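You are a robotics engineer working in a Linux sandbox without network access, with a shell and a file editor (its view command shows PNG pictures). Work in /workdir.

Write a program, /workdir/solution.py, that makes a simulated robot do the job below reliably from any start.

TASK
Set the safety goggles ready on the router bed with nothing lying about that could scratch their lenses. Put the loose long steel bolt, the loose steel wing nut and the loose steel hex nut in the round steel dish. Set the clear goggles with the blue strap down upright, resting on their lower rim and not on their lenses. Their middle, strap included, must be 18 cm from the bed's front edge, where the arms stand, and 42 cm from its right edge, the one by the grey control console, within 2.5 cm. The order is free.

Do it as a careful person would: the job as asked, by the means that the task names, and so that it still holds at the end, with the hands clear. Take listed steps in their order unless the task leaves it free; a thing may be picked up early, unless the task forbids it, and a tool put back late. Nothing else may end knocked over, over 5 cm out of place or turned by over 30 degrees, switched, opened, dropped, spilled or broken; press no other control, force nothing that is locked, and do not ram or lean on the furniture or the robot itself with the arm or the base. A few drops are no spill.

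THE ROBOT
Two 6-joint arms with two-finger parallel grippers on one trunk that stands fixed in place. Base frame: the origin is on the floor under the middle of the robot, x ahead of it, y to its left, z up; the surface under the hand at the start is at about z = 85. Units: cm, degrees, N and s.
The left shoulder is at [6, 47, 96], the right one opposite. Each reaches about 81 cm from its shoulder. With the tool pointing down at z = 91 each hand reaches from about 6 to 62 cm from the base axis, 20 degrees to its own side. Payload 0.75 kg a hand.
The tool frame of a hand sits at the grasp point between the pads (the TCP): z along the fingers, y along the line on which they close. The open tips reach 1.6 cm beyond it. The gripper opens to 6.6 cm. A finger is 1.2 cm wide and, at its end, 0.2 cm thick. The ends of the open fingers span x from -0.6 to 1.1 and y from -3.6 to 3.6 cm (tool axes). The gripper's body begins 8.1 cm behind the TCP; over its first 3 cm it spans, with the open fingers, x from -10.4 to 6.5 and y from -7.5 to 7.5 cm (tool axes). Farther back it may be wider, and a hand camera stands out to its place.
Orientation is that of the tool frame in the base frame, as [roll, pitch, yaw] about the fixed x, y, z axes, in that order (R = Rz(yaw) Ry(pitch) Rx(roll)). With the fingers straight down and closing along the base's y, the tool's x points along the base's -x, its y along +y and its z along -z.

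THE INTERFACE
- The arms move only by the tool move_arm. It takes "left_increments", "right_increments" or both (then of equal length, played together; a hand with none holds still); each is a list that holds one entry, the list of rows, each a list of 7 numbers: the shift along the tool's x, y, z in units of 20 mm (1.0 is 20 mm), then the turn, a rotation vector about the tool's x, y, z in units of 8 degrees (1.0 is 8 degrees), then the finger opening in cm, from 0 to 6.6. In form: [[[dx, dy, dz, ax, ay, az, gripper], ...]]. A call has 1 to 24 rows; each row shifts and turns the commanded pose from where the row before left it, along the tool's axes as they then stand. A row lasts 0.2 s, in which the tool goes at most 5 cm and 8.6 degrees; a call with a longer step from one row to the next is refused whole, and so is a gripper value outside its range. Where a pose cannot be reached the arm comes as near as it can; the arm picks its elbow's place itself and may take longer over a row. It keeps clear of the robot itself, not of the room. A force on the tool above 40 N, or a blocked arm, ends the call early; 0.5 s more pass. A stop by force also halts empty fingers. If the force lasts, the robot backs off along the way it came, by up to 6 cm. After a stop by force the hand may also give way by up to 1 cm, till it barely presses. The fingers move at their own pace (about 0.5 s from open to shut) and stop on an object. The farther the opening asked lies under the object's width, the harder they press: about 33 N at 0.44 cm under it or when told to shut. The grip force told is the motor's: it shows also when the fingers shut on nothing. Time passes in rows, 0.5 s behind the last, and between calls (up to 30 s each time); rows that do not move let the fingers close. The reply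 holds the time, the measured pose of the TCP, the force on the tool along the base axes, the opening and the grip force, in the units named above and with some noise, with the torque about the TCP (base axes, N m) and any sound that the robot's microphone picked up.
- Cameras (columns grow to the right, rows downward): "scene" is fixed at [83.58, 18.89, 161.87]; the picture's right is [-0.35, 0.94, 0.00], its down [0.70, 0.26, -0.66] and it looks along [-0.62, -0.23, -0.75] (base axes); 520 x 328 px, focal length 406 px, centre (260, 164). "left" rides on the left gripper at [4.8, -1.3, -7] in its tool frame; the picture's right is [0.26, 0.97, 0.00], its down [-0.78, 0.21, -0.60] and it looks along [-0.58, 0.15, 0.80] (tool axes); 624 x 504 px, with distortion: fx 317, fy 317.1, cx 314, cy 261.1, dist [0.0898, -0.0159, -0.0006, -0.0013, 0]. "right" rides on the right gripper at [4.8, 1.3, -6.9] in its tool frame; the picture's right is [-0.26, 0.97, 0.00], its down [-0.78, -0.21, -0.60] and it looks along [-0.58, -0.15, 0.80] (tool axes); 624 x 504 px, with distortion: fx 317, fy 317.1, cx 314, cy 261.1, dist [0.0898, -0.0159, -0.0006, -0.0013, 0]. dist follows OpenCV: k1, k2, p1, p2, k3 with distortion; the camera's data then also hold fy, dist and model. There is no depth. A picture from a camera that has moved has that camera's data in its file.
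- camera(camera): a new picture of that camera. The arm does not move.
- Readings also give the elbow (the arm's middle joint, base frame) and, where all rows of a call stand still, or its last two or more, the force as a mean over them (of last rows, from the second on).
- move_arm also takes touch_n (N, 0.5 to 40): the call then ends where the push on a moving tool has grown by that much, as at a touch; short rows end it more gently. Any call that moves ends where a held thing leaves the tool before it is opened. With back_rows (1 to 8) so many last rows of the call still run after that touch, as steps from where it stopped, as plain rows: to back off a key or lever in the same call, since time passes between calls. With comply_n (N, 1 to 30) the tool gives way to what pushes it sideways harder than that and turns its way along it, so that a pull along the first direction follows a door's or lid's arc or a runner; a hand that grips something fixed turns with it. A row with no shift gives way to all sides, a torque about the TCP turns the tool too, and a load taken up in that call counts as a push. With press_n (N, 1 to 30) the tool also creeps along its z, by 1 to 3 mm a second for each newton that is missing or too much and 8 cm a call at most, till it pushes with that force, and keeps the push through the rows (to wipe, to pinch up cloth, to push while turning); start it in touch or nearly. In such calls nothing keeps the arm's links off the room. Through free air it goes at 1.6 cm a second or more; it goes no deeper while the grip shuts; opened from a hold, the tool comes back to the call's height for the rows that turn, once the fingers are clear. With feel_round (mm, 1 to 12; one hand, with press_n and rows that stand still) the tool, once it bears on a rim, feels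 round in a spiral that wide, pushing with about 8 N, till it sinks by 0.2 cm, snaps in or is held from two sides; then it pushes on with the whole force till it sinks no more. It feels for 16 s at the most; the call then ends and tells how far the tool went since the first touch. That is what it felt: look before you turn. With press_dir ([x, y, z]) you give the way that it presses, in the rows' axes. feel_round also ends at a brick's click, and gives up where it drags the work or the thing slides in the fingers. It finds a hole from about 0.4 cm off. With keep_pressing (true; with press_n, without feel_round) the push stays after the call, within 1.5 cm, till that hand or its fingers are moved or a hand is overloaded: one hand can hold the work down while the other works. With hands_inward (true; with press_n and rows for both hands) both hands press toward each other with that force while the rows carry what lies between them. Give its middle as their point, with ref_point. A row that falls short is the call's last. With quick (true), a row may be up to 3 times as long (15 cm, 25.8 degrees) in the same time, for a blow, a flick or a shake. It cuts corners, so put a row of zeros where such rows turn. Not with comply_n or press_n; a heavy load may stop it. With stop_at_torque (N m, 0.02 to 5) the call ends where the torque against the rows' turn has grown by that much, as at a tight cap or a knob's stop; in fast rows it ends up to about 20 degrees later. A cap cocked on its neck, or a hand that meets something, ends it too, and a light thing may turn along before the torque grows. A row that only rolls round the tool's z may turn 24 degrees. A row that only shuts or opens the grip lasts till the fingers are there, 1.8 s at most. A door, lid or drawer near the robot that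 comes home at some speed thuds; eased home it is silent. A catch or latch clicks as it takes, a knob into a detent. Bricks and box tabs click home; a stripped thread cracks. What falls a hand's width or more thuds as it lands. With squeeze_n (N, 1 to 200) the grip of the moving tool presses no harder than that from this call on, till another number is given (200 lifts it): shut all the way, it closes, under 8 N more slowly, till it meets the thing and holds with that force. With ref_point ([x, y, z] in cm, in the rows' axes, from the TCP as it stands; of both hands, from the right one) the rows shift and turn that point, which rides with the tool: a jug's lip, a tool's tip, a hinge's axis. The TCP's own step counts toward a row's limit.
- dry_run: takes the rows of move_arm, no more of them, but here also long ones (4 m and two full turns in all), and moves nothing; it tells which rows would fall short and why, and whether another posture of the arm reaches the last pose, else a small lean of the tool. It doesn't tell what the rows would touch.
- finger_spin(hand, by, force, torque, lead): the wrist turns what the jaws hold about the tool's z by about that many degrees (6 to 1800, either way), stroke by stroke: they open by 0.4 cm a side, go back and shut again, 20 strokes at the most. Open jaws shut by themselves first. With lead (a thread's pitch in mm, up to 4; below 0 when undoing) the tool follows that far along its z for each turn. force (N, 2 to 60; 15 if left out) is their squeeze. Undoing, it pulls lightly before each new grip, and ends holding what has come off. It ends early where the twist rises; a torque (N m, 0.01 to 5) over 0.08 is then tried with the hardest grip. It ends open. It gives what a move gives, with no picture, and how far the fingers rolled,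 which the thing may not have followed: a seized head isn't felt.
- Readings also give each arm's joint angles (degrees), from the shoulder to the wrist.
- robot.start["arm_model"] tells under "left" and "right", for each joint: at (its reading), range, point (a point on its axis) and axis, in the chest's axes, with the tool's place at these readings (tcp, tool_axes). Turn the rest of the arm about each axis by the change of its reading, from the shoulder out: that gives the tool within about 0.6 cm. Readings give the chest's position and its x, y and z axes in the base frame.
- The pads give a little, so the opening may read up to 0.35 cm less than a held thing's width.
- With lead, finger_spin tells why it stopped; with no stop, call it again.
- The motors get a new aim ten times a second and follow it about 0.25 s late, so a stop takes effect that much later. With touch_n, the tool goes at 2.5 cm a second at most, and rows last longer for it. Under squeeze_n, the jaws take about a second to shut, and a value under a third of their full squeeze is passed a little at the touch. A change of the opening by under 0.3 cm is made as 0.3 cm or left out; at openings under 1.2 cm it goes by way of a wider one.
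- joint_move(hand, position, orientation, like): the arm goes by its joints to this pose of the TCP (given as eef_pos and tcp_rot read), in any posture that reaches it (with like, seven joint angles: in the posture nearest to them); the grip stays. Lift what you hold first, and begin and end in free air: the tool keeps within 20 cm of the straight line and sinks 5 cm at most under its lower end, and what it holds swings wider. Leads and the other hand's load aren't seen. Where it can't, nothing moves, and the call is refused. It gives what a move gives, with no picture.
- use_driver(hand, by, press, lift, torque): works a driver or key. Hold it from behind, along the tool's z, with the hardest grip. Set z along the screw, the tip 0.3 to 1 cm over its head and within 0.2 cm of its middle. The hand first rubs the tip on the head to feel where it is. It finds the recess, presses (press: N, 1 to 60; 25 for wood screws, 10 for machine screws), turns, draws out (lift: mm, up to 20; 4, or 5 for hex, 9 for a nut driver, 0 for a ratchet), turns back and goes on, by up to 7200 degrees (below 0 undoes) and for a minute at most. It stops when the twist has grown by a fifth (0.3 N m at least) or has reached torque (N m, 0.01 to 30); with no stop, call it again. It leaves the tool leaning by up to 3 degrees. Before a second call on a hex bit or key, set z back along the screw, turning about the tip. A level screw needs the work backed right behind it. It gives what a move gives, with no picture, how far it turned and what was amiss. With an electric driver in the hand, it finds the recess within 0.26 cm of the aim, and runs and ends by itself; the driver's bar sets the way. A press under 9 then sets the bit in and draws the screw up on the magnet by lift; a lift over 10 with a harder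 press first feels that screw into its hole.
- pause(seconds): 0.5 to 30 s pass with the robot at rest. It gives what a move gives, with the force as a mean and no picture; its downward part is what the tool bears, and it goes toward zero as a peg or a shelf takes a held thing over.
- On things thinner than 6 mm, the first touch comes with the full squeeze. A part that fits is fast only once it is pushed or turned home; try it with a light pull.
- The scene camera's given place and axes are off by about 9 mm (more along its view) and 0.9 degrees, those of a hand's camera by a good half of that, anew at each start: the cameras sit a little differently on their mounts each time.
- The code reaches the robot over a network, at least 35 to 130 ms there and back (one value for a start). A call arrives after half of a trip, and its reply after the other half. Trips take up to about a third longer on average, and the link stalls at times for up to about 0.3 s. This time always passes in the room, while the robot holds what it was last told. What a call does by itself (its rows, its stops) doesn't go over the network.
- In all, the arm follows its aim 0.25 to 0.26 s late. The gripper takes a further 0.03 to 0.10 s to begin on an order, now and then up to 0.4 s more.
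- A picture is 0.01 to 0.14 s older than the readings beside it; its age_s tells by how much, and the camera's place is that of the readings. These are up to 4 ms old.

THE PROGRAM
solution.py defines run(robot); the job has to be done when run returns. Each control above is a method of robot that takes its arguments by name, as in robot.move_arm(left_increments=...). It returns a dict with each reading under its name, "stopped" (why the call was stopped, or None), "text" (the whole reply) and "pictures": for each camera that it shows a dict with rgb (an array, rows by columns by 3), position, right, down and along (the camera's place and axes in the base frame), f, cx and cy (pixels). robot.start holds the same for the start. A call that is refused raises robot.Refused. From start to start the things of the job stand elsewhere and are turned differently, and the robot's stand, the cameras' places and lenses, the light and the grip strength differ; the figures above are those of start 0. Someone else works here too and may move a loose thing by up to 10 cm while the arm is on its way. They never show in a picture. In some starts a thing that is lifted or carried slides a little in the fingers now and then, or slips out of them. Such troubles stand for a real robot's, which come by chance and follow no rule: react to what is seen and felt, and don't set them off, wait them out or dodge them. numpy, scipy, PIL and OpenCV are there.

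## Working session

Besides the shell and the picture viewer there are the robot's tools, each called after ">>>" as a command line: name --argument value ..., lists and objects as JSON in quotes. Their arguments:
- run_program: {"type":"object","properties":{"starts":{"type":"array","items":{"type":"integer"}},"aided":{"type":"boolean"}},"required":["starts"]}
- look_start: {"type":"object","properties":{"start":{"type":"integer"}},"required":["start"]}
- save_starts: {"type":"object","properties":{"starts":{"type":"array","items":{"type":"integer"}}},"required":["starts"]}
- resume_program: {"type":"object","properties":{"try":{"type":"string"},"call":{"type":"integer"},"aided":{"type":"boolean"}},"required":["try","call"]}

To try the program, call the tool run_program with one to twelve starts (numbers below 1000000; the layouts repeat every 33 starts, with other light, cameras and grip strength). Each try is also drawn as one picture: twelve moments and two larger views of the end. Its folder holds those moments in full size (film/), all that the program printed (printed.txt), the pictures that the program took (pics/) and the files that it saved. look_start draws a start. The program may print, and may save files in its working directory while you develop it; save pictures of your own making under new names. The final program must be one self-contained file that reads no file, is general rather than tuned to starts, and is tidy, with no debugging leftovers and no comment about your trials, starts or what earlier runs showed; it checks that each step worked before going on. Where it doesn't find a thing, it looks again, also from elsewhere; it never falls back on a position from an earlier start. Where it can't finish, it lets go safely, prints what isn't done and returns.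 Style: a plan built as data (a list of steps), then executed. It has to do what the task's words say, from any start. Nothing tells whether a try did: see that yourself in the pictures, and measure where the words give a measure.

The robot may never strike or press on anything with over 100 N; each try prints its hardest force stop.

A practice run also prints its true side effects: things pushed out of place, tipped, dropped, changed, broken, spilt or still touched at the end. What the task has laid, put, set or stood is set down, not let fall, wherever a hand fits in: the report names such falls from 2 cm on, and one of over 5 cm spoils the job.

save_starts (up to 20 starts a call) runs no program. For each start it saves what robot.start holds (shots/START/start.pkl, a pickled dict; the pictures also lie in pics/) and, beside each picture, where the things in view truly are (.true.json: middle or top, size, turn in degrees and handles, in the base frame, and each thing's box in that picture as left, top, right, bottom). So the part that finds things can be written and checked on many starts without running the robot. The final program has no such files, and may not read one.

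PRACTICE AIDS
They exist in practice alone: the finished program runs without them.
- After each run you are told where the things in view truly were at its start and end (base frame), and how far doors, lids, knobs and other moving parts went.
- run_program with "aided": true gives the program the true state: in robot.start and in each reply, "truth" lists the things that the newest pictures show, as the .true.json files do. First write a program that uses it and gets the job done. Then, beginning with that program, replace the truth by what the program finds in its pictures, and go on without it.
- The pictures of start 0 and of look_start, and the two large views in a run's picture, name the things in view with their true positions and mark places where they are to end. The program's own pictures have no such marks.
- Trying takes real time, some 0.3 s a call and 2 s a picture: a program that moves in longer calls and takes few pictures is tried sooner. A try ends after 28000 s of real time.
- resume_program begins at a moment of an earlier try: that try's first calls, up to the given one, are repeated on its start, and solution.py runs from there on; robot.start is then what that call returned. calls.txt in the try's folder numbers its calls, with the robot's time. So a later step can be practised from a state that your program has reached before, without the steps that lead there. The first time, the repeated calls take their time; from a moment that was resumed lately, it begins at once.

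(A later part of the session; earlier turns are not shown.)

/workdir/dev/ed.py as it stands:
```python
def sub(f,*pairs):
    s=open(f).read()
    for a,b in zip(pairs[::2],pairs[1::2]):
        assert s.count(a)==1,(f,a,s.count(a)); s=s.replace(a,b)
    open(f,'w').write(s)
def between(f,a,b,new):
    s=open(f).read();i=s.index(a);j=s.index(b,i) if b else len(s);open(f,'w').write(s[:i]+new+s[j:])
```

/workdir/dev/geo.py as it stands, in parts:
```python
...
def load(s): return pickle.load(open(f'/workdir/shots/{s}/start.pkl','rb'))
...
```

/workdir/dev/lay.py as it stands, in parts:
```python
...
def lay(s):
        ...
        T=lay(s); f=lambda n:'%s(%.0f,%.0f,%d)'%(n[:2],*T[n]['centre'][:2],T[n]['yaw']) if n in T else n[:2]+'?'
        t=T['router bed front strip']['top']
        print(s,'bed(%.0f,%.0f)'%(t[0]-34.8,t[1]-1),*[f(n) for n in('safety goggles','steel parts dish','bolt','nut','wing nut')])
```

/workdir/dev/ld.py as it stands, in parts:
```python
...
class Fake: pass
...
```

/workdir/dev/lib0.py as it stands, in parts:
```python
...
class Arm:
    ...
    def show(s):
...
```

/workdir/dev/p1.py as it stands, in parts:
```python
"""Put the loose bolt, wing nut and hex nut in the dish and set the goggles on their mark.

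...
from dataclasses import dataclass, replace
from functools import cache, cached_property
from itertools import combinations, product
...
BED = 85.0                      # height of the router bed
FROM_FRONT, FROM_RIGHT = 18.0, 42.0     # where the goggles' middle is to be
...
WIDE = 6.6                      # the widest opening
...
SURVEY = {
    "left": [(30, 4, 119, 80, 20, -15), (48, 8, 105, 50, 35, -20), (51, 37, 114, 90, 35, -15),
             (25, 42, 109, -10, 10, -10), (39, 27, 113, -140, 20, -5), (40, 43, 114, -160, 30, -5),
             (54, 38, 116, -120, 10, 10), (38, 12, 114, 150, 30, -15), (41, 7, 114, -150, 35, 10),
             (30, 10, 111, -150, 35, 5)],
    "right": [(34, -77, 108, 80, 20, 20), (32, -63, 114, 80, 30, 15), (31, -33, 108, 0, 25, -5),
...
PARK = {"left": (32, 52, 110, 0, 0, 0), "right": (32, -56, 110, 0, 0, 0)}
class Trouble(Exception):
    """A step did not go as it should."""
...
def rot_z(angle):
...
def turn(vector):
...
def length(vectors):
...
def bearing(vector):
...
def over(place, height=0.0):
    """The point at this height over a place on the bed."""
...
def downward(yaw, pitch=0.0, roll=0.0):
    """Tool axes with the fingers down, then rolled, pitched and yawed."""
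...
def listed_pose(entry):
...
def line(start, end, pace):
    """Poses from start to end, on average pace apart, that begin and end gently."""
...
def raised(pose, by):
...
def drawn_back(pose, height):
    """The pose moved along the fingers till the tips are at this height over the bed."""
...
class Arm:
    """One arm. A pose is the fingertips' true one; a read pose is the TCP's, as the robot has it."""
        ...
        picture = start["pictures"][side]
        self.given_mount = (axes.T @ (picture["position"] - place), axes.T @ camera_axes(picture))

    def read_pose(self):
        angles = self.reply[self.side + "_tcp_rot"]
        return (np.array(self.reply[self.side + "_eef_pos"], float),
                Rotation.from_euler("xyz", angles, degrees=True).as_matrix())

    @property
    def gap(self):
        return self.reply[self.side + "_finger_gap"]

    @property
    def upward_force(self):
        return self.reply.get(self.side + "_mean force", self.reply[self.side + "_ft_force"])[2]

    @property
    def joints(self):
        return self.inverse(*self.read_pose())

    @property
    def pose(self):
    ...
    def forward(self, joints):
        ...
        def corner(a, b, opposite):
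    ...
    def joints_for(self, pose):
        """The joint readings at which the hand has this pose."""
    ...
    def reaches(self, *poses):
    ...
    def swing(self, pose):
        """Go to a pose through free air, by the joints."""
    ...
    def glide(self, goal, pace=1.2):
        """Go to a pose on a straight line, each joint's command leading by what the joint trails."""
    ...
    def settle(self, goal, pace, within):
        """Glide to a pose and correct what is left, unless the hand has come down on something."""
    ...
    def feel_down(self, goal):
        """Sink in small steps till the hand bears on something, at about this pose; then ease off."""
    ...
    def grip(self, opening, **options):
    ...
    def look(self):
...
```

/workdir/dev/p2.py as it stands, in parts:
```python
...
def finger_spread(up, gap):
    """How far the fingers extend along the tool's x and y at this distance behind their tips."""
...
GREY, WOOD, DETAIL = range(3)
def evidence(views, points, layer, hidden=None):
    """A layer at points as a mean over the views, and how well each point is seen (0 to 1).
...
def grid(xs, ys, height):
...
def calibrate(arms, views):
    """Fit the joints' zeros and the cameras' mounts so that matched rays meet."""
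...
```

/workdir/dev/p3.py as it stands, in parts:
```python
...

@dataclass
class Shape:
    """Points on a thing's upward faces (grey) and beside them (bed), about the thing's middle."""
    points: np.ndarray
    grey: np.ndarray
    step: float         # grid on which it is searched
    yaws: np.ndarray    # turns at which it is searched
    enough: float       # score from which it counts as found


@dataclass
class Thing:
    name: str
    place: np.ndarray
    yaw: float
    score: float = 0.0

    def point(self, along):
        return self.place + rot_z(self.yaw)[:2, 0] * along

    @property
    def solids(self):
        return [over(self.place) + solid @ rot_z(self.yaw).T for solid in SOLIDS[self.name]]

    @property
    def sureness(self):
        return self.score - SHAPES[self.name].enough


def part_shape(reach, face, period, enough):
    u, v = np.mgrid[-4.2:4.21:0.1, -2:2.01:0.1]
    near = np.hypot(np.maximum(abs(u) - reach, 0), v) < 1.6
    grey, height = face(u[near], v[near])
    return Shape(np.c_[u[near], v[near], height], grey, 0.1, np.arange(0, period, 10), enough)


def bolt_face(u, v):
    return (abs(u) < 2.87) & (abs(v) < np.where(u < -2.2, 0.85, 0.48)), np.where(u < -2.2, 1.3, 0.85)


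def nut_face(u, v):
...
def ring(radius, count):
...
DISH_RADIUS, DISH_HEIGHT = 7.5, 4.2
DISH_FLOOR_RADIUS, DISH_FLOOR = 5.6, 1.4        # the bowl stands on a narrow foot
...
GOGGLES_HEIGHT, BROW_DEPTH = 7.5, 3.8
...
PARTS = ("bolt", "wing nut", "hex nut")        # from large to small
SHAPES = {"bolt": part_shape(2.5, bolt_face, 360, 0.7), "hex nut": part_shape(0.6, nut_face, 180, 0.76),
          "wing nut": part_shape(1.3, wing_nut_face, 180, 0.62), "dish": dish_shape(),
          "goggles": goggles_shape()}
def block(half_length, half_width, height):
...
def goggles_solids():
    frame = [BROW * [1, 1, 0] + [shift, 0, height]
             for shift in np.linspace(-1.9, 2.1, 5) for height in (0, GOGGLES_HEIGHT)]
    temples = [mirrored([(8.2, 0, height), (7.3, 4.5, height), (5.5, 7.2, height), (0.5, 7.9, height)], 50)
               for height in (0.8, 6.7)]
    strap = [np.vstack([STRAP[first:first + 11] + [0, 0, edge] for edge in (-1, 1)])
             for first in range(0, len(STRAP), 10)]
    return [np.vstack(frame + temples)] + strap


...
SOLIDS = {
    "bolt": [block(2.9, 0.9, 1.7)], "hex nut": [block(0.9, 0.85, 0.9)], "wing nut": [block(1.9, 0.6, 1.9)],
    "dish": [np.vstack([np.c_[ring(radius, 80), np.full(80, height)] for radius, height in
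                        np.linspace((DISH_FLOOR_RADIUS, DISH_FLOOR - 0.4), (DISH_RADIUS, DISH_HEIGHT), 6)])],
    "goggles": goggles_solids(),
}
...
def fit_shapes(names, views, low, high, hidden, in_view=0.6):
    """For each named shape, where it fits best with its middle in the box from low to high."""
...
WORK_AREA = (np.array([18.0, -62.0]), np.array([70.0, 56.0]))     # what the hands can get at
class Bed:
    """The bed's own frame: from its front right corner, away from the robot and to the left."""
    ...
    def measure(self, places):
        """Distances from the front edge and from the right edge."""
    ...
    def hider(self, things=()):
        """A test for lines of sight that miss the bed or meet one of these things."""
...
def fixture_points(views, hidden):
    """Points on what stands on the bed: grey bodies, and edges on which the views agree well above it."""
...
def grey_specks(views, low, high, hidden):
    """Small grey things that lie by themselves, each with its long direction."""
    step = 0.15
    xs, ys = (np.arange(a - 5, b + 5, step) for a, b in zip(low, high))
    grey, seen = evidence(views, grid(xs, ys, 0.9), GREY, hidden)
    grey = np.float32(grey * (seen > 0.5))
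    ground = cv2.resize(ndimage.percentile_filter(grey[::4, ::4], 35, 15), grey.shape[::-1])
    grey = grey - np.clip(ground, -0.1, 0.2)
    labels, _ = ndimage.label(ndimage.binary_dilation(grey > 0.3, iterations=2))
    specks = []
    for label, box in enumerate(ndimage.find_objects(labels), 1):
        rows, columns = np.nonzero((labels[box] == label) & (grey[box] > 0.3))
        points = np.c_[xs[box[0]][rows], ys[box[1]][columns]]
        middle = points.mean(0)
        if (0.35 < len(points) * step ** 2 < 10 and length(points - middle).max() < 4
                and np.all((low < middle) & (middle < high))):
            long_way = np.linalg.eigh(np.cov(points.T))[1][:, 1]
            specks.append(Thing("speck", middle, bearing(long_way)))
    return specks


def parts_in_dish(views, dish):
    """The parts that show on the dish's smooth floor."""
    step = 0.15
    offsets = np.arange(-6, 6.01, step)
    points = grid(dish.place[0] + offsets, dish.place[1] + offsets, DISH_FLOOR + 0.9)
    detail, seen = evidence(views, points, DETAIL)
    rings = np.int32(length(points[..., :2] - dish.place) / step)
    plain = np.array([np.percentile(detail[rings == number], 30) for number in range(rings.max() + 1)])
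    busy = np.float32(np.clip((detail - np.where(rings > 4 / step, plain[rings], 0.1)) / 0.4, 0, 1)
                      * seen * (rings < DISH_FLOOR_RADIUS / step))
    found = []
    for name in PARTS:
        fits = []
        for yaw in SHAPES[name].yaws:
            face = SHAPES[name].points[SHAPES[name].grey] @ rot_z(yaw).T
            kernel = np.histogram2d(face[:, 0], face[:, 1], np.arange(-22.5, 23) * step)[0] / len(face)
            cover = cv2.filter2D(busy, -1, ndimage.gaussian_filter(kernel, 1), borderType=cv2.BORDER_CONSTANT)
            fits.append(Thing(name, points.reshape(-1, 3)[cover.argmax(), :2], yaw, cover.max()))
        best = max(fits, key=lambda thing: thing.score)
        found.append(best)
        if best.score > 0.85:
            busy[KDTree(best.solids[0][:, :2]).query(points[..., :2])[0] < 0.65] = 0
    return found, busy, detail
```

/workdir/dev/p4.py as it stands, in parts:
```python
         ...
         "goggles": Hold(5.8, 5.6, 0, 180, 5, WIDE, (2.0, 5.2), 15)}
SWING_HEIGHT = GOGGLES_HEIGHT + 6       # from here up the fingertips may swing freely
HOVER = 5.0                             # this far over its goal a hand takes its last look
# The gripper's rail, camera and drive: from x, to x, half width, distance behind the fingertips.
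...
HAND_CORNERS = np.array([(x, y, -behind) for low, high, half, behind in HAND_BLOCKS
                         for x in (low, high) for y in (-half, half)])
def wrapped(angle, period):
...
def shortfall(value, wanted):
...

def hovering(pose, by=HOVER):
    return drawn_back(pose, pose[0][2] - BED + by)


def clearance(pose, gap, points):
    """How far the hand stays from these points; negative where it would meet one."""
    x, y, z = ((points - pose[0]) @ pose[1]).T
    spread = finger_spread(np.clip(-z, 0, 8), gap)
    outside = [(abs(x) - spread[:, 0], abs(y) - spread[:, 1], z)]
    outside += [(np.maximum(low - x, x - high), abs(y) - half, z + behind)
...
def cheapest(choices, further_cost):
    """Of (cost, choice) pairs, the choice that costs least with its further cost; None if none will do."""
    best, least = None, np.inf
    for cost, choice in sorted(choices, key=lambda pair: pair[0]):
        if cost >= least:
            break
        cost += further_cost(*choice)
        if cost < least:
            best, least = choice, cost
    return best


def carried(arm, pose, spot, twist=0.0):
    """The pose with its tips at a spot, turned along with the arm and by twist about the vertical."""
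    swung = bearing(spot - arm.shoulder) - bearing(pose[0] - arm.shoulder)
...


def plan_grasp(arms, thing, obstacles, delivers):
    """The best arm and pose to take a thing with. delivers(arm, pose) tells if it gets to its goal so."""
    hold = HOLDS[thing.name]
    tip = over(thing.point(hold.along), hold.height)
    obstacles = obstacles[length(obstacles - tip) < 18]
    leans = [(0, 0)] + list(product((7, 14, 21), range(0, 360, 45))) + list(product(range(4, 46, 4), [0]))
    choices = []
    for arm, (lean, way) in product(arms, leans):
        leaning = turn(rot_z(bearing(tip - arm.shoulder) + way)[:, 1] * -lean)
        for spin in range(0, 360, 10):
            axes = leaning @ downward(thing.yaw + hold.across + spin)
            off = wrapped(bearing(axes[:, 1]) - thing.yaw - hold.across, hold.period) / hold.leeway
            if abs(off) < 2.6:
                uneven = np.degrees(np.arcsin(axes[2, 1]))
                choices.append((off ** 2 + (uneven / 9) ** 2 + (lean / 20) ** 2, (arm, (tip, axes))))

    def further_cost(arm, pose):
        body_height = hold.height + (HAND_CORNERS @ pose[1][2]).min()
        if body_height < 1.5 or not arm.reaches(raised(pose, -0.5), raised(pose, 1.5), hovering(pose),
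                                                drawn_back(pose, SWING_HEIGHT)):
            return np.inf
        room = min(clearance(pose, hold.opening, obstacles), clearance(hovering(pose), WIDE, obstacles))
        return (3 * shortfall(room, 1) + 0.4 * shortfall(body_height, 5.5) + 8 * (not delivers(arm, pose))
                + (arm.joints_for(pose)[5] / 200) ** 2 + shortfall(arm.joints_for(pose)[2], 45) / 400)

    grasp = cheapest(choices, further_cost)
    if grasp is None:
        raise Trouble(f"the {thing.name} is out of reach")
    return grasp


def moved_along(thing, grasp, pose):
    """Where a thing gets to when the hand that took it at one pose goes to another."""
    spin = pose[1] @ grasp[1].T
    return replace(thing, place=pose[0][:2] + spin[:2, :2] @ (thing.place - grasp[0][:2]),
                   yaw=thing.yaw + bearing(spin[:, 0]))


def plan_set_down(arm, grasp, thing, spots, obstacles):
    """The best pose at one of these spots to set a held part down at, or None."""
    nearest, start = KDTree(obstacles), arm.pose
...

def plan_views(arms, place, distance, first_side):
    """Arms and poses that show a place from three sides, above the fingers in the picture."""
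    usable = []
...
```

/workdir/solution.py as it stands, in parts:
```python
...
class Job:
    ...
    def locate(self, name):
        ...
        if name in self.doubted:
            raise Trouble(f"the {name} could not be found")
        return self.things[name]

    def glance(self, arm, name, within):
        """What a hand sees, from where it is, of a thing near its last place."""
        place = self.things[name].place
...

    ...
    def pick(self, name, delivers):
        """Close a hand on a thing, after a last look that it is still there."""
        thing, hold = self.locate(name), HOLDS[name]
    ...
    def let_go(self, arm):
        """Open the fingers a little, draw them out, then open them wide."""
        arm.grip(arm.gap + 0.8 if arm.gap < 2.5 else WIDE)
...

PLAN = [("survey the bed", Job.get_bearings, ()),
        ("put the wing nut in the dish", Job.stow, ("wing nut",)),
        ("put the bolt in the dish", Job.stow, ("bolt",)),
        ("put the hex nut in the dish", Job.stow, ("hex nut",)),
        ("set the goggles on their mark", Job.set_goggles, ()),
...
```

View /workdir/dev/m.png

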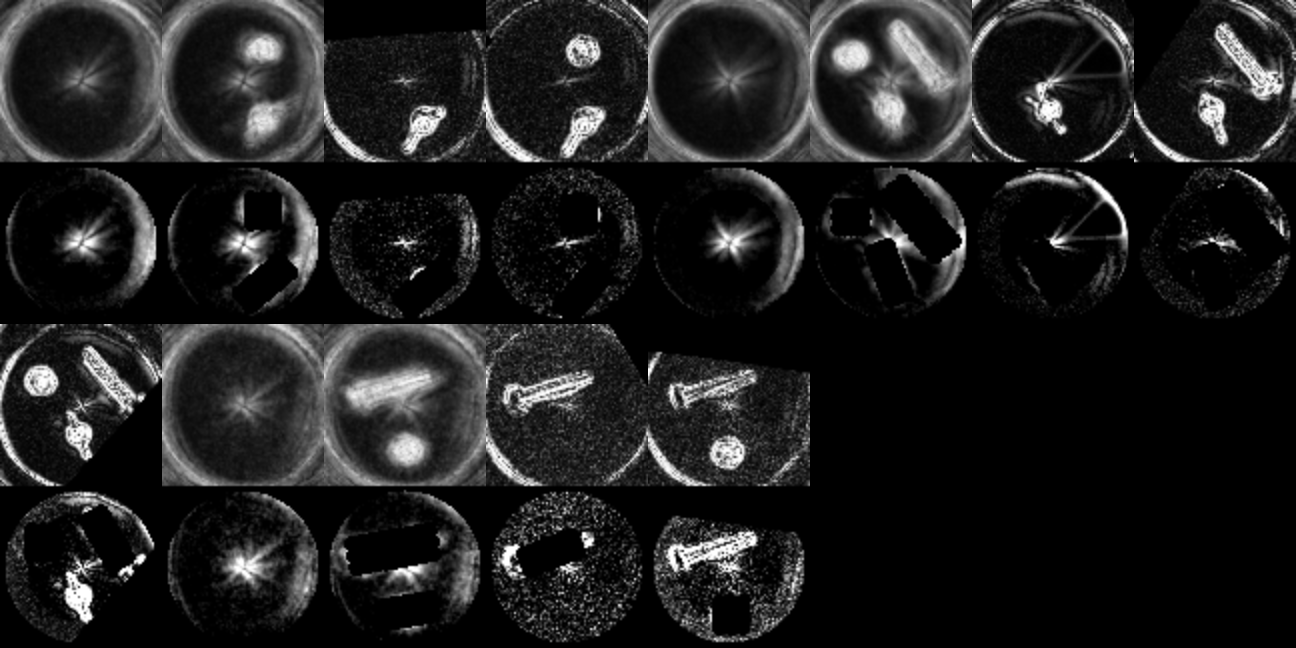

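```bash
cd /workdir/dev && python3 - <<'E'
from ed import *
between('p3.py','def parts_in_dish',None,'''def parts_in_dish(views, dish, names):
    """The named parts as they show on the dish's smooth floor; none, unless they all show."""
    step = 0.15
    offsets = np.arange(-6, 6.01, step)
    points = grid(dish.place[0] + offsets, dish.place[1] + offsets, DISH_FLOOR + 0.9)
    detail, seen = evidence(views, points, DETAIL)
    radius = length(points[..., :2] - dish.place)
    bare = np.interp(radius, [0.5, 1.2, 4, 5.3, DISH_FLOOR_RADIUS + 0.3], [0.22, 0.15, 0.15, 0.3, 0.6])
    busy = np.float32(np.clip((ndimage.grey_closing(detail, 3) - bare) / 0.35, 0, 1) * seen)
    found = []
    for name in sorted(names, key=PARTS.index):
        shape, fits = SHAPES[name], []
        for yaw in shape.yaws:
            face = shape.points[shape.grey] @ rot_z(yaw).T
            kernel = np.histogram2d(face[:, 0], face[:, 1], np.arange(-22.5, 23) * step)[0] / len(face)
            cover = cv2.filter2D(busy, -1, ndimage.gaussian_filter(kernel, 1), borderType=cv2.BORDER_CONSTANT)
            fits.append(Thing(name, points.reshape(-1, 3)[cover.argmax(), :2], yaw, cover.max()))
        found.append(max(fits, key=lambda thing: thing.score))
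        print("in dish?", name, round(found[-1].score, 2))  # DBG
        if found[-1].score < 0.86:
            return []
        busy[KDTree(found[-1].points[:, :2]).query(points[..., :2])[0] < 0.65] = 0
    return found


''')
sub('p3.py','''    @property
    def sureness''','''    @property
    def points(self):
        return np.vstack(self.solids)

    @property
    def sureness''','''STRAP[first:first + 11] + [0, 0, edge] for edge in (-1, 1)])
''','''STRAP[first:first + 11] * [scale, scale, 1] + [0, 0, edge]
                        for scale in (0.96, 1.05) for edge in (-1.2, 1.2)])
''')

between('p4.py','@dataclass','SWING_HEIGHT =','''@dataclass
class Hold:
    """A way to take a thing."""
    along: float        # where along its length
    level: float        # at which height it is gripped
    tips: float         # height of the fingertips; at 0 they feel for the bed
    across: float       # the line on which the fingers close, as a turn from its length
    period: float       # the turn after which that line suits again
    leeway: float       # how far that line may well be off
    opening: float
    widths: tuple       # least and most opening at which it is held
    squeeze: float = 30
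    cost: float = 0


@dataclass
class Grasp:
    arm: Arm
    pose: tuple
    hold: Hold
    thing: Thing

    def thing_at(self, pose):
        """Where the thing gets to when the hand goes to a pose."""
        spin = pose[1] @ self.pose[1].T
        place = pose[0][:2] + spin[:2, :2] @ (self.thing.place - self.pose[0][:2])
        return replace(self.thing, place=place, yaw=self.thing.yaw + bearing(spin[:, 0]))

    def shifted_to(self, place, lift=0.0):
        """The hand's pose with the thing, unturned, over a place."""
        return self.pose[0] + [*(place - self.thing.place), lift], self.pose[1]

    def swung_to(self, place, lift=0.0, twist=0.0):
        """The hand's pose over a place, turned along with the arm and by twist about the vertical."""
        tip = np.append(place, self.pose[0][2] + lift)
        swung = bearing(tip - self.arm.shoulder) - bearing(self.pose[0] - self.arm.shoulder)
        return tip, rot_z(swung + twist) @ self.pose[1]


HOLDS = {"bolt": [Hold(-0.5, 0.7, 0, 90, 180, 12, 3.2, (0.4, 2.2))],
         "hex nut": [Hold(0, 0.4, 0, 30, 60, 10, 3.4, (0.4, 2.2))],
         "wing nut": [Hold(0, 0.5, 0, 90, 180, 22, 3.1, (0.15, 4)),             # by its hub
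                      Hold(0, 1.4, 0.3, 0, 180, 7, 5.6, (0.15, 4), cost=2)],    # by its wings' ends
         "goggles": [Hold(5.8, 7.3, 5.6, 0, 180, 5, WIDE, (2.5, 5.2), squeeze=15)]}     # by the frame's top
''')
sub('p4.py','''HOVER = 5.0                             # this far over its goal a hand takes its last look''','''HOVER = DISH_HEIGHT + 1.3               # this far up a hand takes its last look, and a part clears the rim''',
'''def hovering(pose, by=HOVER):
    return drawn_back(pose, pose[0][2] - BED + by)
''','''def hovering(pose, by=HOVER):
    return drawn_back(pose, pose[0][2] - BED + by)


def strain(arm, pose):
    """A cost for a stretched elbow, with which the arm is stiff and feels little, and for a wound wrist."""
    joints = arm.joints_for(pose)
    return shortfall(joints[2], 50) / 120 + (joints[5] / 200) ** 2
''','cost += further_cost(*choice)','cost += further_cost(choice)')
between('p4.py','def carried(','def plan_views','''def plan_grasp(arms, thing, obstacles, delivers):
    """The best way to take a thing. delivers(grasp) tells whether the thing gets to its goal by it."""
    obstacles = obstacles[length(obstacles - over(thing.place)) < 24]
    leans = [*product(range(0, 46, 4), [0]), *product((7, 14, 21, 28), range(0, 360, 30))]
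    choices = []
    for arm, hold, (lean, way) in product(arms, HOLDS[thing.name], leans):
        aim = over(thing.point(hold.along), hold.level)
        leaning = turn(rot_z(bearing(aim - arm.shoulder) + way)[:, 1] * -lean)
        for spin in range(0, 360, 10):
            axes = leaning @ downward(thing.yaw + hold.across + spin)
            off = wrapped(bearing(axes[:, 1]) - thing.yaw - hold.across, hold.period) / hold.leeway
            uneven = axes[2, 1] / 0.12
            if abs(off) < 2.1 and abs(uneven) < 1.8:
                dip = abs(axes[2]) @ finger_spread(0, hold.opening)
                grasp = Grasp(arm, drawn_back((aim, axes), hold.tips + dip), hold, thing)
                choices.append((hold.cost + off ** 2 + uneven ** 2 + (lean / 20) ** 2, grasp))

    def further_cost(grasp):
        arm, pose = grasp.arm, grasp.pose
        body_height = pose[0][2] - BED + (HAND_CORNERS @ pose[1][2]).min()
        if body_height < 1.5 or not arm.reaches(raised(pose, -0.5), raised(pose, 1.5), hovering(pose),
                                                drawn_back(pose, SWING_HEIGHT)):
            return np.inf
        room = min(clearance(pose, grasp.hold.opening, obstacles), clearance(hovering(pose), WIDE, obstacles))
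        return (3 * shortfall(room, 1) + 0.3 * shortfall(body_height, 5.5) + strain(arm, pose)
                + 8 * (not delivers(grasp)))

    best = cheapest(choices, further_cost)
    if best is None:
        raise Trouble(f"no hand reaches the {thing.name}")
    return best


def plan_set_down(grasp, spots, obstacles):
    """The best pose to set a held part down at, of spots given as (cost, place, height)."""
    arm, nearest = grasp.arm, KDTree(obstacles)

    def further_cost(pose):
        if not arm.reaches(raised(pose, -0.5), raised(pose, 1.5), *line(arm.pose, hovering(pose), 5)):
            return np.inf
        return (10 * shortfall(nearest.query(grasp.thing_at(pose).points)[0].min(), 1.2)
                + 5 * shortfall(clearance(pose, arm.gap + 1, obstacles), 1) + strain(arm, pose))

    best = cheapest([(cost + (twist / 90) ** 2, grasp.swung_to(place, height, twist))
                     for (cost, place, height), twist in product(spots, range(-90, 91, 15))], further_cost)
    if best is None:
        raise Trouble(f"there is nowhere in reach to set the {grasp.thing.name} down")
    return best


def is_free(grasp, route, obstacles):
    """Whether the hand with its load gets from pose to pose of a route without meeting anything."""
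    for pose in (pose for start, end in zip(route, route[1:]) for pose in line(start, end, 0.5)):
        high = obstacles[obstacles[:, 2] > BED + pose[0][2] - grasp.pose[0][2] - 0.7, :2]
        room = KDTree(grasp.thing_at(pose).points[:, :2]).query(high)[0].min(initial=10)
        if min(room, clearance(pose, grasp.arm.gap, obstacles)) < 0.6 or not grasp.arm.reaches(pose):
            return False
    return True


def plan_slide(arms, dish, moves, contents, obstacles):
    """An arm and the two poses between which its shut fingers draw the dish along from inside.

    moves holds (cost, shift of the dish) pairs to choose from.
    """
    nearest = KDTree(obstacles[:, :2])
    choices = []
    for (cost, move), arm, lean in product(moves, arms, (0, 10, 20, 30)):
        room = nearest.query([dish.place + move / 2, dish.place + move])[0].min() - DISH_RADIUS
        axes = downward(bearing(over(dish.place) - arm.shoulder), -lean)
        start, end = ((over(dish.place + move / length(move) * far, DISH_FLOOR + 1.1), axes)
                      for far in (DISH_FLOOR_RADIUS - 0.9, DISH_FLOOR_RADIUS + 0.1 + length(move)))
        choices.append((cost + 10 * shortfall(room, 1) + (lean / 20) ** 2, (arm, start, end)))

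    def further_cost(choice):
        arm, start, end = choice
        if not arm.reaches(start, end, drawn_back(start, SWING_HEIGHT), drawn_back(end, SWING_HEIGHT)):
            return np.inf
        return 10 * shortfall(clearance(start, 0, contents), 0.6) + strain(arm, end)

    best = cheapest(choices, further_cost)
    if best is None:
        raise Trouble("no hand can slide the dish")
    return best


''')
E
cat > p5.py <<'E'
# ----------------------------------------------------------------------------------- the job

STRAY = 12.0            # how far from its last place a thing is sought first
ON_MARK = 1.3           # how near to their mark the goggles have to be seen
CLEAR_OF_DISH = 9.0     # a part nearer than this to the dish's middle lies too far under its rim to be taken


class Job:
    def __init__(self, robot):
        self.arms = [Arm(robot, side) for side in ("right", "left")]
        self.mishaps = (Trouble, robot.Refused)
        self.bed = None
        self.fixtures = None                # points on what stands on the bed and is not part of the job
        self.marks = []                     # grey specks that were there from the start and are no parts
        self.things = {}                    # where each thing was last seen, held or set down
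        self.doubted = set(SHAPES)          # things that have to be found before they count
        self.dish_shift = np.zeros(2)       # how far the dish has been slid
        self.in_hand = None
        self.inspected = False

    # What holds

    def has_bearings(self):
        return self.fixtures is not None

    def from_dish(self, name):
        known = name in self.things and "dish" in self.things
        return length(self.things[name].place - self.things["dish"].place) if known else np.inf

    def is_stowed(self, name):
        return name not in self.doubted and self.things[name].in_dish

    def dish_is_back(self):
        return length(self.dish_shift) < 2

    def goggles_are_set(self):
        return ("goggles" not in self.doubted
                and length(self.things["goggles"].place - self.bed.place(FROM_FRONT, FROM_RIGHT)) < ON_MARK)

    def is_inspected(self):
        return self.inspected

    def others(self, *names):
        return [thing for thing in self.things.values() if thing.name not in self.doubted.union(names)]

    def obstacles(self, *but):
        return np.vstack([self.fixtures] + [thing.points for thing in self.others(*but)])

    # Looking

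    def park(self, but=None):
        for arm in self.arms:
            pose = listed_pose(PARK[arm.side])
            if arm is not but and length(arm.pose[0] - pose[0]) > 5:
                arm.swing(pose)

    def photograph(self, stations):
        views = []
        for arm, pose in stations:
            self.park(but=arm)
            try:
                arm.swing(pose)
            except self.mishaps as mishap:
                print(f"a viewpoint was not reached: {mishap}")
            views.append(arm.look())
        return views

    def survey(self):
        return self.photograph((arm, listed_pose(entry)) for arm in self.arms for entry in SURVEY[arm.side])

    def accept(self, thing):
        """Note where a thing is; what lies in the dish goes along with it."""
        if thing.name == "dish":
            for part in self.things.values():
                if part.in_dish:
                    part.place = part.place + thing.place - self.things["dish"].place
        self.things[thing.name] = thing
        self.doubted.discard(thing.name)

    def recognise(self, names, views, low, high):
        """Note those of the named, doubted things that the views show in the box from low to high."""
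        for name in set(names) - set(PARTS):
            thing = fit_shapes([name], views, low, high, self.bed.hider())[name]
            if thing.sureness > 0:
                self.accept(thing)
        if set(names) & set(PARTS):
            self.recognise_parts(set(names) & set(PARTS), views, low, high)
        print("seen", [(n, self.things[n].place.round(1).tolist(), round(float(self.things[n].score), 2)) for n in names if n not in self.doubted])  # DBG

    def recognise_parts(self, names, views, low, high):
        """Seek parts by their shapes on the bed, then in the dish, then in any new speck: they may have tipped."""
        large = [thing for thing in self.things.values() if thing.name not in PARTS]
        hidden = self.bed.hider(large)
        taken = [thing.points[:, :2] for thing in self.others("dish") if not thing.in_dish]
        fits = [fit_shapes(PARTS, views, speck - 1.2, speck + 1.2, hidden)
                for speck in grey_specks(views, low, high, hidden) if is_apart(speck, taken)]
        odd = []
        for fit in sorted(fits, key=lambda fit: -max(thing.sureness for thing in fit.values())):
            part = max(fit.values(), key=lambda thing: thing.sureness)
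            if part.sureness > 0 and part.name in self.doubted and is_apart(part.place, self.marks):
                self.accept(part)
            else:
                odd.append(fit)

        if names & self.doubted and "dish" not in self.doubted:
            expected = names & self.doubted | set(filter(self.is_stowed, PARTS))
            for part in parts_in_dish(views, self.things["dish"], expected):
                self.accept(part)

        if not self.has_bearings():
            self.marks = [fit["hex nut"].points[:, :2] for fit in odd if not names & self.doubted]
            return
        for part in sorted((fit[name] for fit in odd for name in names), key=lambda thing: -thing.score):
            if (part.name in self.doubted and part.score > 0.45
                    and is_apart(part.place, self.marks + [self.obstacles("dish")[:, :2]])):
                self.accept(part)

    def seek(self, name):
        """Look for a doubted thing near its last place, then from other sides, then all over the bed."""
        for distance, first_side in ((26, 0), (35, 60)):
            if name in self.doubted and name in self.things:
                place = self.things[name].place
                views = self.photograph(plan_views(self.arms, place, distance, first_side))
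                if views:
                    self.recognise([name], views, place - STRAY, place + STRAY)
        if name in self.doubted:
            self.doubted |= {"dish", "goggles"}
            self.recognise({name, "dish", "goggles"}, self.survey(), *WORK_AREA)

    def locate(self, name):
        self.seek(name)
        if name in self.doubted:
            raise Trouble(f"the {name} could not be found")
        return self.things[name]

    def glance(self, arm, name, within):
        """What a hand sees, from where it is, of a thing near its last place."""
        place = self.things[name].place
        hidden = self.bed.hider(thing for thing in self.others(name) if not thing.in_dish)
        thing = fit_shapes([name], [arm.look()], place - within, place + within, hidden, in_view=0.25)[name]
        print("glance", name, (thing.place - place).round(2), round(wrapped(thing.yaw - self.things[name].yaw, 360)), round(thing.score, 2))  # DBG
        return thing

    # Handling

    def pick(self, name, delivers):
        """Close a hand on a thing, after a last look that it is still there."""
        thing = self.locate(name)
        grasp = plan_grasp(self.arms, thing, self.obstacles(name), delivers)
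        arm, hold = grasp.arm, grasp.hold
        print("grasp", name, arm.side, "across %d lean %.0f off %.0f uneven %.0f room %.1f" % (hold.across, np.degrees(np.arccos(-grasp.pose[1][2, 2])), wrapped(bearing(grasp.pose[1][:, 1]) - thing.yaw - hold.across, hold.period), np.degrees(grasp.pose[1][2, 1]), clearance(grasp.pose, hold.opening, self.obstacles(name))))  # DBG
        self.park(but=arm)
        arm.swing(drawn_back(grasp.pose, SWING_HEIGHT))
        arm.glide(hovering(grasp.pose))
        seen = self.glance(arm, name, 2)
        self.doubted.add(name)
        self.inspected = False
        shift = seen.place - thing.place
        if (seen.score < 0.65 * thing.score or length(shift) > (0.7 if name in PARTS else 1.1)
                or abs(wrapped(seen.yaw - thing.yaw, hold.period)) > 20):
            raise Trouble(f"the last look did not show the {name} in the expected place")
        thing.place = thing.place + shift / 2
        pose = grasp.pose[0] + [*shift / 2, 0], grasp.pose[1]
        arm.grip(hold.opening)
        if hold.tips:
            arm.settle(hovering(pose, 2.5), 0.8, 0.2)
            arm.settle(pose, 0.4, 0.2)
        elif arm.feel_down(pose) > 0.6:
            raise Trouble(f"the fingers came down on something by the {name}")
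        self.in_hand = grasp = replace(grasp, pose=arm.pose)
        arm.grip(0, squeeze_n=hold.squeeze)
        print("gap", arm.gap)  # DBG
        self.check_hold()
        return grasp

    def check_hold(self):
        least, most = self.in_hand.hold.widths
        if not least < self.in_hand.arm.gap < most:
            raise Trouble(f"the fingers do not hold the {self.in_hand.thing.name}")

    def carry(self, route):
        grasp = self.in_hand
        for pose in route:
            try:
                grasp.arm.settle(pose, 1.0, 0.4)
            finally:
                self.things[grasp.thing.name] = grasp.thing_at(grasp.arm.pose)
            self.check_hold()

    def set_down(self, pose):
        """Lower what is in hand till it rests, and leave it there."""
        grasp = self.in_hand
        grasp.arm.feel_down(pose)
        self.things[grasp.thing.name] = grasp.thing_at(grasp.arm.pose)
        self.let_go(grasp.arm)

    def let_go(self, arm):
        """Open the fingers a little, draw them out, then open them wide."""
        if arm.opening == 0:
            arm.grip(arm.gap + (0.8 if arm.gap < 4 else 2.4))
        self.in_hand = None
        if arm.height < SWING_HEIGHT - 1.5:
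            arm.glide(drawn_back(arm.pose, SWING_HEIGHT), 0.9)
        if arm.opening < WIDE:
            arm.grip(WIDE)

    def put_back(self):
        """Set what is still in hand down where it was taken."""
        grasp = self.in_hand
        if grasp and grasp.arm.gap > 0.15:
            if length(grasp.arm.pose[0] - grasp.pose[0]) > 0.7:
                lift = max(grasp.arm.pose[0][2] - grasp.pose[0][2], HOVER if grasp.thing.name in PARTS else 1.5)
                for pose in (grasp.arm.pose, grasp.pose):
                    grasp.arm.glide(drawn_back(pose, grasp.pose[0][2] - BED + lift))
                grasp.arm.feel_down(grasp.pose)
            self.things[grasp.thing.name] = grasp.thing

    def recover(self):
        """After a mishap: get both hands empty, open and up."""
        self.doubted.add("dish")
        for move in [self.put_back] + 3 * [partial(self.let_go, arm) for arm in self.arms]:
            try:
                move()
            except self.mishaps as mishap:
                print(f"while getting clear: {mishap}")

    def slide_dish(self, moves):
        dish = self.locate("dish")
        contents = list(filter(self.is_stowed, PARTS))
        moves = [(cost, move) for cost, move in moves if self.bed.measure(dish.place + move).min() > 5]
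        arm, start, end = plan_slide(self.arms, dish, moves, self.obstacles("dish"),
                                     self.obstacles("dish", *contents))
        self.park(but=arm)
        self.inspected = False
        arm.swing(drawn_back(start, SWING_HEIGHT))
        arm.grip(0)
        arm.settle(hovering(start, 2.5), 1.0, 0.3)
        arm.settle(start, 0.5, 0.3)
        arm.settle(end, 0.3, 0.4)
        self.dish_shift += (end[0] - start[0])[:2] * (1 - 1 / length(end[0] - start[0]))
        arm.glide(((2 * end[0] + start[0]) / 3, end[1]))
        self.let_go(arm)
        self.doubted.add("dish")
        self.locate("dish")

    # Steps

    def get_bearings(self):
        views = self.survey()
        calibrate(self.arms, views)
        self.bed = Bed(views)
        self.recognise(SHAPES, views, *WORK_AREA)
        self.fixtures = fixture_points(views, self.bed.hider(self.things.values()))

    def uncover(self, name):
        """Slide the dish away from a part that lies under its rim, or was lost beside it."""
        if self.from_dish(name) < (DISH_RADIUS + STRAY if name in self.doubted else CLEAR_OF_DISH):
            away = self.things["dish"].place - self.things[name].place
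            if name in self.doubted:
                away *= DISH_FLOOR_RADIUS / length(away)
            self.doubted.add(name)
            moves = [move for far in (3, 4.5, 6) for move in ring(far, 24) if length(self.dish_shift + move) < 8]
            self.slide_dish([(shortfall(length(away + move), 11.5) + 0.2 * length(move), move) for move in moves])

    def spots(self):
        """Where a part may be set down: in the dish, or else where the other hand can take it over."""
        dish = self.things["dish"].place
        between = np.array(list(product(range(4, 22, 3), range(-6, 7, 3)))) + [self.bed.corner[0], 0]
        room = KDTree(self.obstacles()[:, :2]).query(between)[0]
        return ([(0.2 * (3 - length(offset)), dish + offset, DISH_FLOOR)
                 for offset in np.vstack([ring(3, 12), ring(1.8, 8), [0, 0]])]
                + [(40, place, 0) for place in between[(room > 4) & (length(between - dish) > DISH_RADIUS)]])

    def route_for_part(self, grasp, goal):
        """Low over the bed and up before the dish if that way is free, else high all the way."""
        here, obstacles = grasp.arm.pose, self.obstacles()
        ground = grasp.pose[0][2] - BED
        end = drawn_back(goal, ground + HOVER)
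        level = [drawn_back(here, ground + HOVER), end]
        before_rim = [pose for pose in line(*level, 0.5)
                      if length(pose[0][:2] - self.things["dish"].place) > DISH_RADIUS + 4][-1:]
        routes = [[hovering(here, 1.5), gate, end] for gate in before_rim if grasp.arm.height < ground + 1]
        over_all = [drawn_back(pose, ground + GOGGLES_HEIGHT + 1.3) for pose in level] + [end]
        return next((route for route in routes + [level, over_all] if is_free(grasp, route, obstacles)), level)

    def stow(self, name):
        def delivers(grasp):
            pose = grasp.swung_to(self.things["dish"].place, DISH_FLOOR)
            return grasp.arm.reaches(pose, hovering(pose))

        self.locate("dish")
        self.seek(name)
        if not self.is_stowed(name):
            self.uncover(name)
        if self.locate(name).in_dish:
            return
        grasp = self.pick(name, delivers)
        for _ in range(3):
            goal = plan_set_down(grasp, self.spots(), self.obstacles())
            self.carry(self.route_for_part(grasp, goal))
            if length(goal[0][:2] - self.things["dish"].place) > DISH_RADIUS:
                break
            dish = self.glance(grasp.arm, "dish", STRAY)
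            if dish.sureness < 0:
                raise Trouble("the dish is no longer where it was")
            if length(dish.place - self.things["dish"].place) < 0.8:
                break
            self.accept(dish)
        self.set_down(goal)
        self.locate(name)

    def return_dish(self):
        self.slide_dish([(length(offset), offset - self.dish_shift) for offset in [np.zeros(2), *ring(1.2, 8)]])

    def set_goggles(self):
        def delivers(grasp):
            return grasp.arm.reaches(*line(grasp.pose, grasp.shifted_to(mark), 5), grasp.shifted_to(mark, HOVER))

        mark, lane = self.bed.place(FROM_FRONT, FROM_RIGHT), self.bed.place(FROM_FRONT - 2, FROM_RIGHT)
        self.locate("goggles")
        if self.goggles_are_set():
            return
        self.seek("dish")
        grasp = self.pick("goggles", delivers)
        routes = [[grasp.shifted_to(place, lift) for place in (grasp.thing.place, lane)] for lift in (1.5, 3.2, HOVER)]
        route = next((route for route in routes if is_free(grasp, route, self.obstacles())), routes[-1])
        print("lift", route[0][0][2] - grasp.pose[0][2])  # DBG
        self.carry(route + [grasp.shifted_to(mark, 1.5)])
        self.set_down(grasp.shifted_to(mark))
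        self.locate("goggles")

    def inspect(self):
        """Look the whole bed over once more; whatever is not as it should be is taken up again."""
        stowed = set(filter(self.is_stowed, PARTS))
        views = self.survey()
        self.doubted = set(SHAPES)
        self.recognise(stowed | {"dish", "goggles"}, views, *WORK_AREA)
        self.inspected = True


@dataclass
class Step:
    title: str
    act: object         # a method of Job that does the step
    is_done: object     # one that tells whether it is done
    arguments: tuple = ()


PLAN = [
    Step("survey the bed", Job.get_bearings, Job.has_bearings),
    Step("put the wing nut in the dish", Job.stow, Job.is_stowed, ("wing nut",)),
    Step("put the bolt in the dish", Job.stow, Job.is_stowed, ("bolt",)),
    Step("put the hex nut in the dish", Job.stow, Job.is_stowed, ("hex nut",)),
    Step("slide the dish back to its place", Job.return_dish, Job.dish_is_back),
    Step("set the goggles on their mark", Job.set_goggles, Job.goggles_are_set),
    Step("look the result over", Job.inspect, Job.is_inspected),
]
ROUNDS, ATTEMPTS = 3, 4


def execute(job, step):
    for _ in range(ATTEMPTS):
        if step.is_done(job, *step.arguments):
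            return
        try:
            step.act(job, *step.arguments)
        except job.mishaps as mishap:
            print(f"{step.title}: {mishap}")
            job.recover()


def run(robot):
    job = Job(robot)
    for step in ROUNDS * PLAN:
        execute(job, step)
        if not job.has_bearings():
            break
    try:
        job.park()
    except job.mishaps as mishap:
        print(f"while parking: {mishap}")
    undone = [step.title for step in PLAN if not step.is_done(job, *step.arguments)]
    print("not done: " + "; ".join(undone) if undone else "all done")
E
python3 - <<'E'
from ed import *
sub('p1.py','import cache, cached_property','import cache, cached_property, partial')
sub('p3.py','''    score: float = 0.0
''','''    score: float
    in_dish: bool = False
''','[over(self.place) + solid @','[over(self.place, DISH_FLOOR * self.in_dish) + solid @','.T for solid in SOLIDS[self.name]]','.T\n                for solid in SOLIDS[self.name]]',
'yaw, cover.max()))','yaw, cover.max(), True))','''            long_way = np.linalg.eigh(np.cov(points.T))[1][:, 1]
            specks.append(Thing("speck", middle, bearing(long_way)))
    return specks
''','''            specks.append(middle)
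    return specks


def is_apart(place, outlines):
    return all(length(points - place).min() > 1 for points in outlines)
''','"""Small grey things that lie by themselves, each with its long direction."""','"""The middles of small grey things that lie by themselves."""')
E
cat > e12.py <<'E'
from ld import *
from lay import lay
import time
NM={'bolt':'bolt','hex nut':'nut','wing nut':'wing nut','dish':'steel parts dish','goggles':'safety goggles'}
rb=Fake();rb.start=pickle.load(open('/workdir/shots/0/start.pkl','rb'));rb.Refused=KeyError
for s in range(33):
    T=lay(s);j=Job(rb);j.doubted=set();sh=np.array(T['router bed front strip']['top'][:2])-[34.8,1]
    j.bed=Bed.__new__(Bed);j.bed.corner=sh+[22.3,-72];j.bed.axes=np.eye(2)
    j.things={n:Thing(n,np.array(T[m]['centre'][:2]),T[m]['yaw']-90*(n=='goggles'),1) for n,m in NM.items()}
    j.fixtures=np.vstack([block(6.5,2.5,2.3)+over(sh+[55.5,-12.5]),block(3.3,1.5,3.5)+over(sh+[56.1,17.1])])
    out=[];t=time.time()
    for n in('wing nut','bolt','hex nut','goggles'):
        th=j.things[n]
        def dl(g):
            p=g.swung_to(j.things['dish'].place,1.4) if n!='goggles' else g.shifted_to(sh+[40.3,-30])
            return g.arm.reaches(p,hovering(p))
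        G=plan_grasp(j.arms,th,j.obstacles(n),dl);a,g,h=G.arm,G.pose,G.hold
        o=('%s%s L%.0f o%.0f u%.0f r%.1f'%(a.side[0],'E'*(h.across==0),np.degrees(np.arccos(-g[1][2,2])),wrapped(bearing(g[1][:,1])-th.yaw-h.across,h.period),np.degrees(g[1][2,1]),clearance(g,h.opening,j.obstacles(n))) if n=='wing nut' else '')+'!'*(not dl(G))
        p,R=a.forward(a.joints_for(g));a.reply={a.side+'_eef_pos':p,a.side+'_tcp_rot':Rotation.from_matrix(R).as_euler('xyz',degrees=True),a.side+'_finger_gap':1.3 if h.across else 3.8}
        j.doubted={n}
        if n!='goggles':
            e=plan_set_down(G,j.spots(),j.obstacles());r=j.route_for_part(G,e)
            j.things[n]=replace(G.thing_at(e),in_dish=True);o+=' >%.1f,%.1f h%.0f'%(clearance(e,2.3,j.obstacles(n)),KDTree(j.obstacles(n)).query(j.things[n].points)[0].min(),r[0][0][2]-g[0][2])
        else: o+=str(is_free(G,[G.shifted_to(p,1.5) for p in(th.place,j.bed.place(16,42))],j.obstacles()))
        j.doubted=set();out.append(o)
    print(s,' |'.join(out),'%.0fs'%(time.time()-t))
E
python3 e12.py
```

```text
0 l L28 o20 u2 r4.5 >1.1,1.4 h1 | >1.3,1.2 h1 | >0.5,1.1 h2 |True 1s
1 l L7 o-0 u-3 r0.9 >0.9,1.4 h1 | >1.1,1.2 h2 | >0.7,1.5 h2 |True 1s
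2 l L28 o-1 u-3 r1.7 >1.1,1.1 h1 | >1.5,1.7 h1 | >0.0,0.9 h2 |True 1s
3 lE L32 o-1 u-4 r3.9 >1.2,1.7 h2 | >0.9,1.0 h2 | >0.8,1.2 h2 |True 1s
4 l L21 o10 u-1 r2.1 >1.0,1.0 h1 | >0.9,0.9 h2 | >0.8,1.2 h2 |True 1s
5 l L21 o-21 u-6 r0.6 >1.1,1.1 h1 | >0.9,1.4 h2 | >0.9,1.0 h2 |True 1s
6 l L4 o-0 u-0 r1.4 >1.0,1.5 h2 | >1.3,1.4 h1 | >0.4,0.9 h1 |True 1s
7 l L7 o0 u1 r3.5 >1.0,1.5 h2 | >1.2,1.7 h2 | >0.4,1.3 h2 |True 1s
8 l L0 o0 u0 r0.8 >1.0,1.6 h2 | >1.3,1.4 h2 | >0.4,1.2 h2 |True 1s
9 lE L28 o1 u6 r1.8 >1.4,1.7 h1 | >1.0,1.1 h1 | >0.7,1.2 h2 |True 1s
10 r L28 o-1 u-3 r1.9 >1.1,1.0 h2 | >1.4,1.2 h2 | >0.2,1.3 h2 |True 1s
11 l L7 o-0 u-2 r1.1 >1.0,1.4 h1 | >1.4,1.5 h2 | >0.4,1.1 h2 |True 1s
12 l L16 o-10 u-2 r1.2 >1.0,1.5 h1 | >1.5,1.3 h2 | >0.3,0.8 h2 |True 1s
13 l L14 o0 u0 r3.7 >0.9,1.6 h2 | >1.2,1.5 h2 | >0.7,1.5 h1 |True 1s
14 l L28 o21 u-3 r1.6 >1.0,1.6 h2 | >1.5,1.6 h2 | >0.3,0.4 h2 |True 1s
15 r L14 o11 u8 r2.1 >0.9,1.0 h1 | >0.5,0.6 h2 | >0.6,1.0 h6 |True 1s
16 r L16 o10 u1 r2.0 >1.0,0.9 h1 | >0.9,1.3 h2 | >0.4,1.1 h2 |True 1s
17 l L28 o21 u4 r0.9 >1.1,1.2 h2 | >1.2,1.5 h2 | >0.7,1.1 h1 |True 1s
18 l L21 o10 u0 r1.7 >1.0,1.0 h2 | >1.1,1.7 h2 | >0.7,1.2 h2 |True 1s
19 l L14 o-0 u-1 r2.2 >1.0,1.4 h1 | >1.2,1.6 h2 | >0.5,0.9 h1 |True 1s
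20 r L21 o21 u6 r1.5 >1.1,0.9 h2 | >0.9,1.4 h2 | >0.2,1.1 h2 |True 1s
21 l L16 o10 u2 r4.5 >1.0,1.2 h2 | >1.0,1.0 h2 | >0.9,1.0 h2 |True 1s
22 l L14 o0 u2 r1.0 >0.9,1.4 h1 | >1.3,1.3 h2 | >0.4,1.2 h2 |True 1s
23 l L14 o-10 u-1 r2.1 >1.0,0.9 h2 | >0.9,1.6 h1 | >0.7,1.3 h2 |True 1s
24 r L24 o10 u0 r0.8 >1.0,1.3 h2 | >1.1,0.9 h1 | >0.6,0.9 h2 |True 1s
25 l L8 o0 u0 r1.6 >1.0,1.6 h2 | >1.3,1.4 h2 | >0.3,0.6 h2 |True 1s
26 l L32 o-10 u-1 r0.9 >1.1,0.9 h2 | >1.1,1.4 h1 | >-0.0,0.4 h2 |True 1s
27 l L14 o-0 u-1 r1.1 >1.2,0.8 h1 | >0.9,0.8 h2 | >0.9,1.4 h1 |True 1s
28 l L21 o30 u-2 r0.5 >1.1,1.0 h2 | >0.9,1.7 h2 | >0.3,1.1 h2 |True 1s
29 l L0 o10 u0 r0.9 >0.9,1.1 h2 | >1.7,1.2 h1 | >0.1,0.8 h2 |True 1s
30 rE L14 o-1 u6 r0.4 >1.3,1.3 h2 | >1.3,1.2 h2 | >0.6,1.3 h2 |True 1s
31 l L12 o-0 u-0 r2.7 >1.0,1.4 h2 | >1.1,1.3 h1 | >0.6,1.3 h2 |True 1s
32 l L21 o21 u-6 r2.6 >1.1,1.0 h2 | >0.9,1.1 h2 | >0.9,1.0 h1 |True 1s
```

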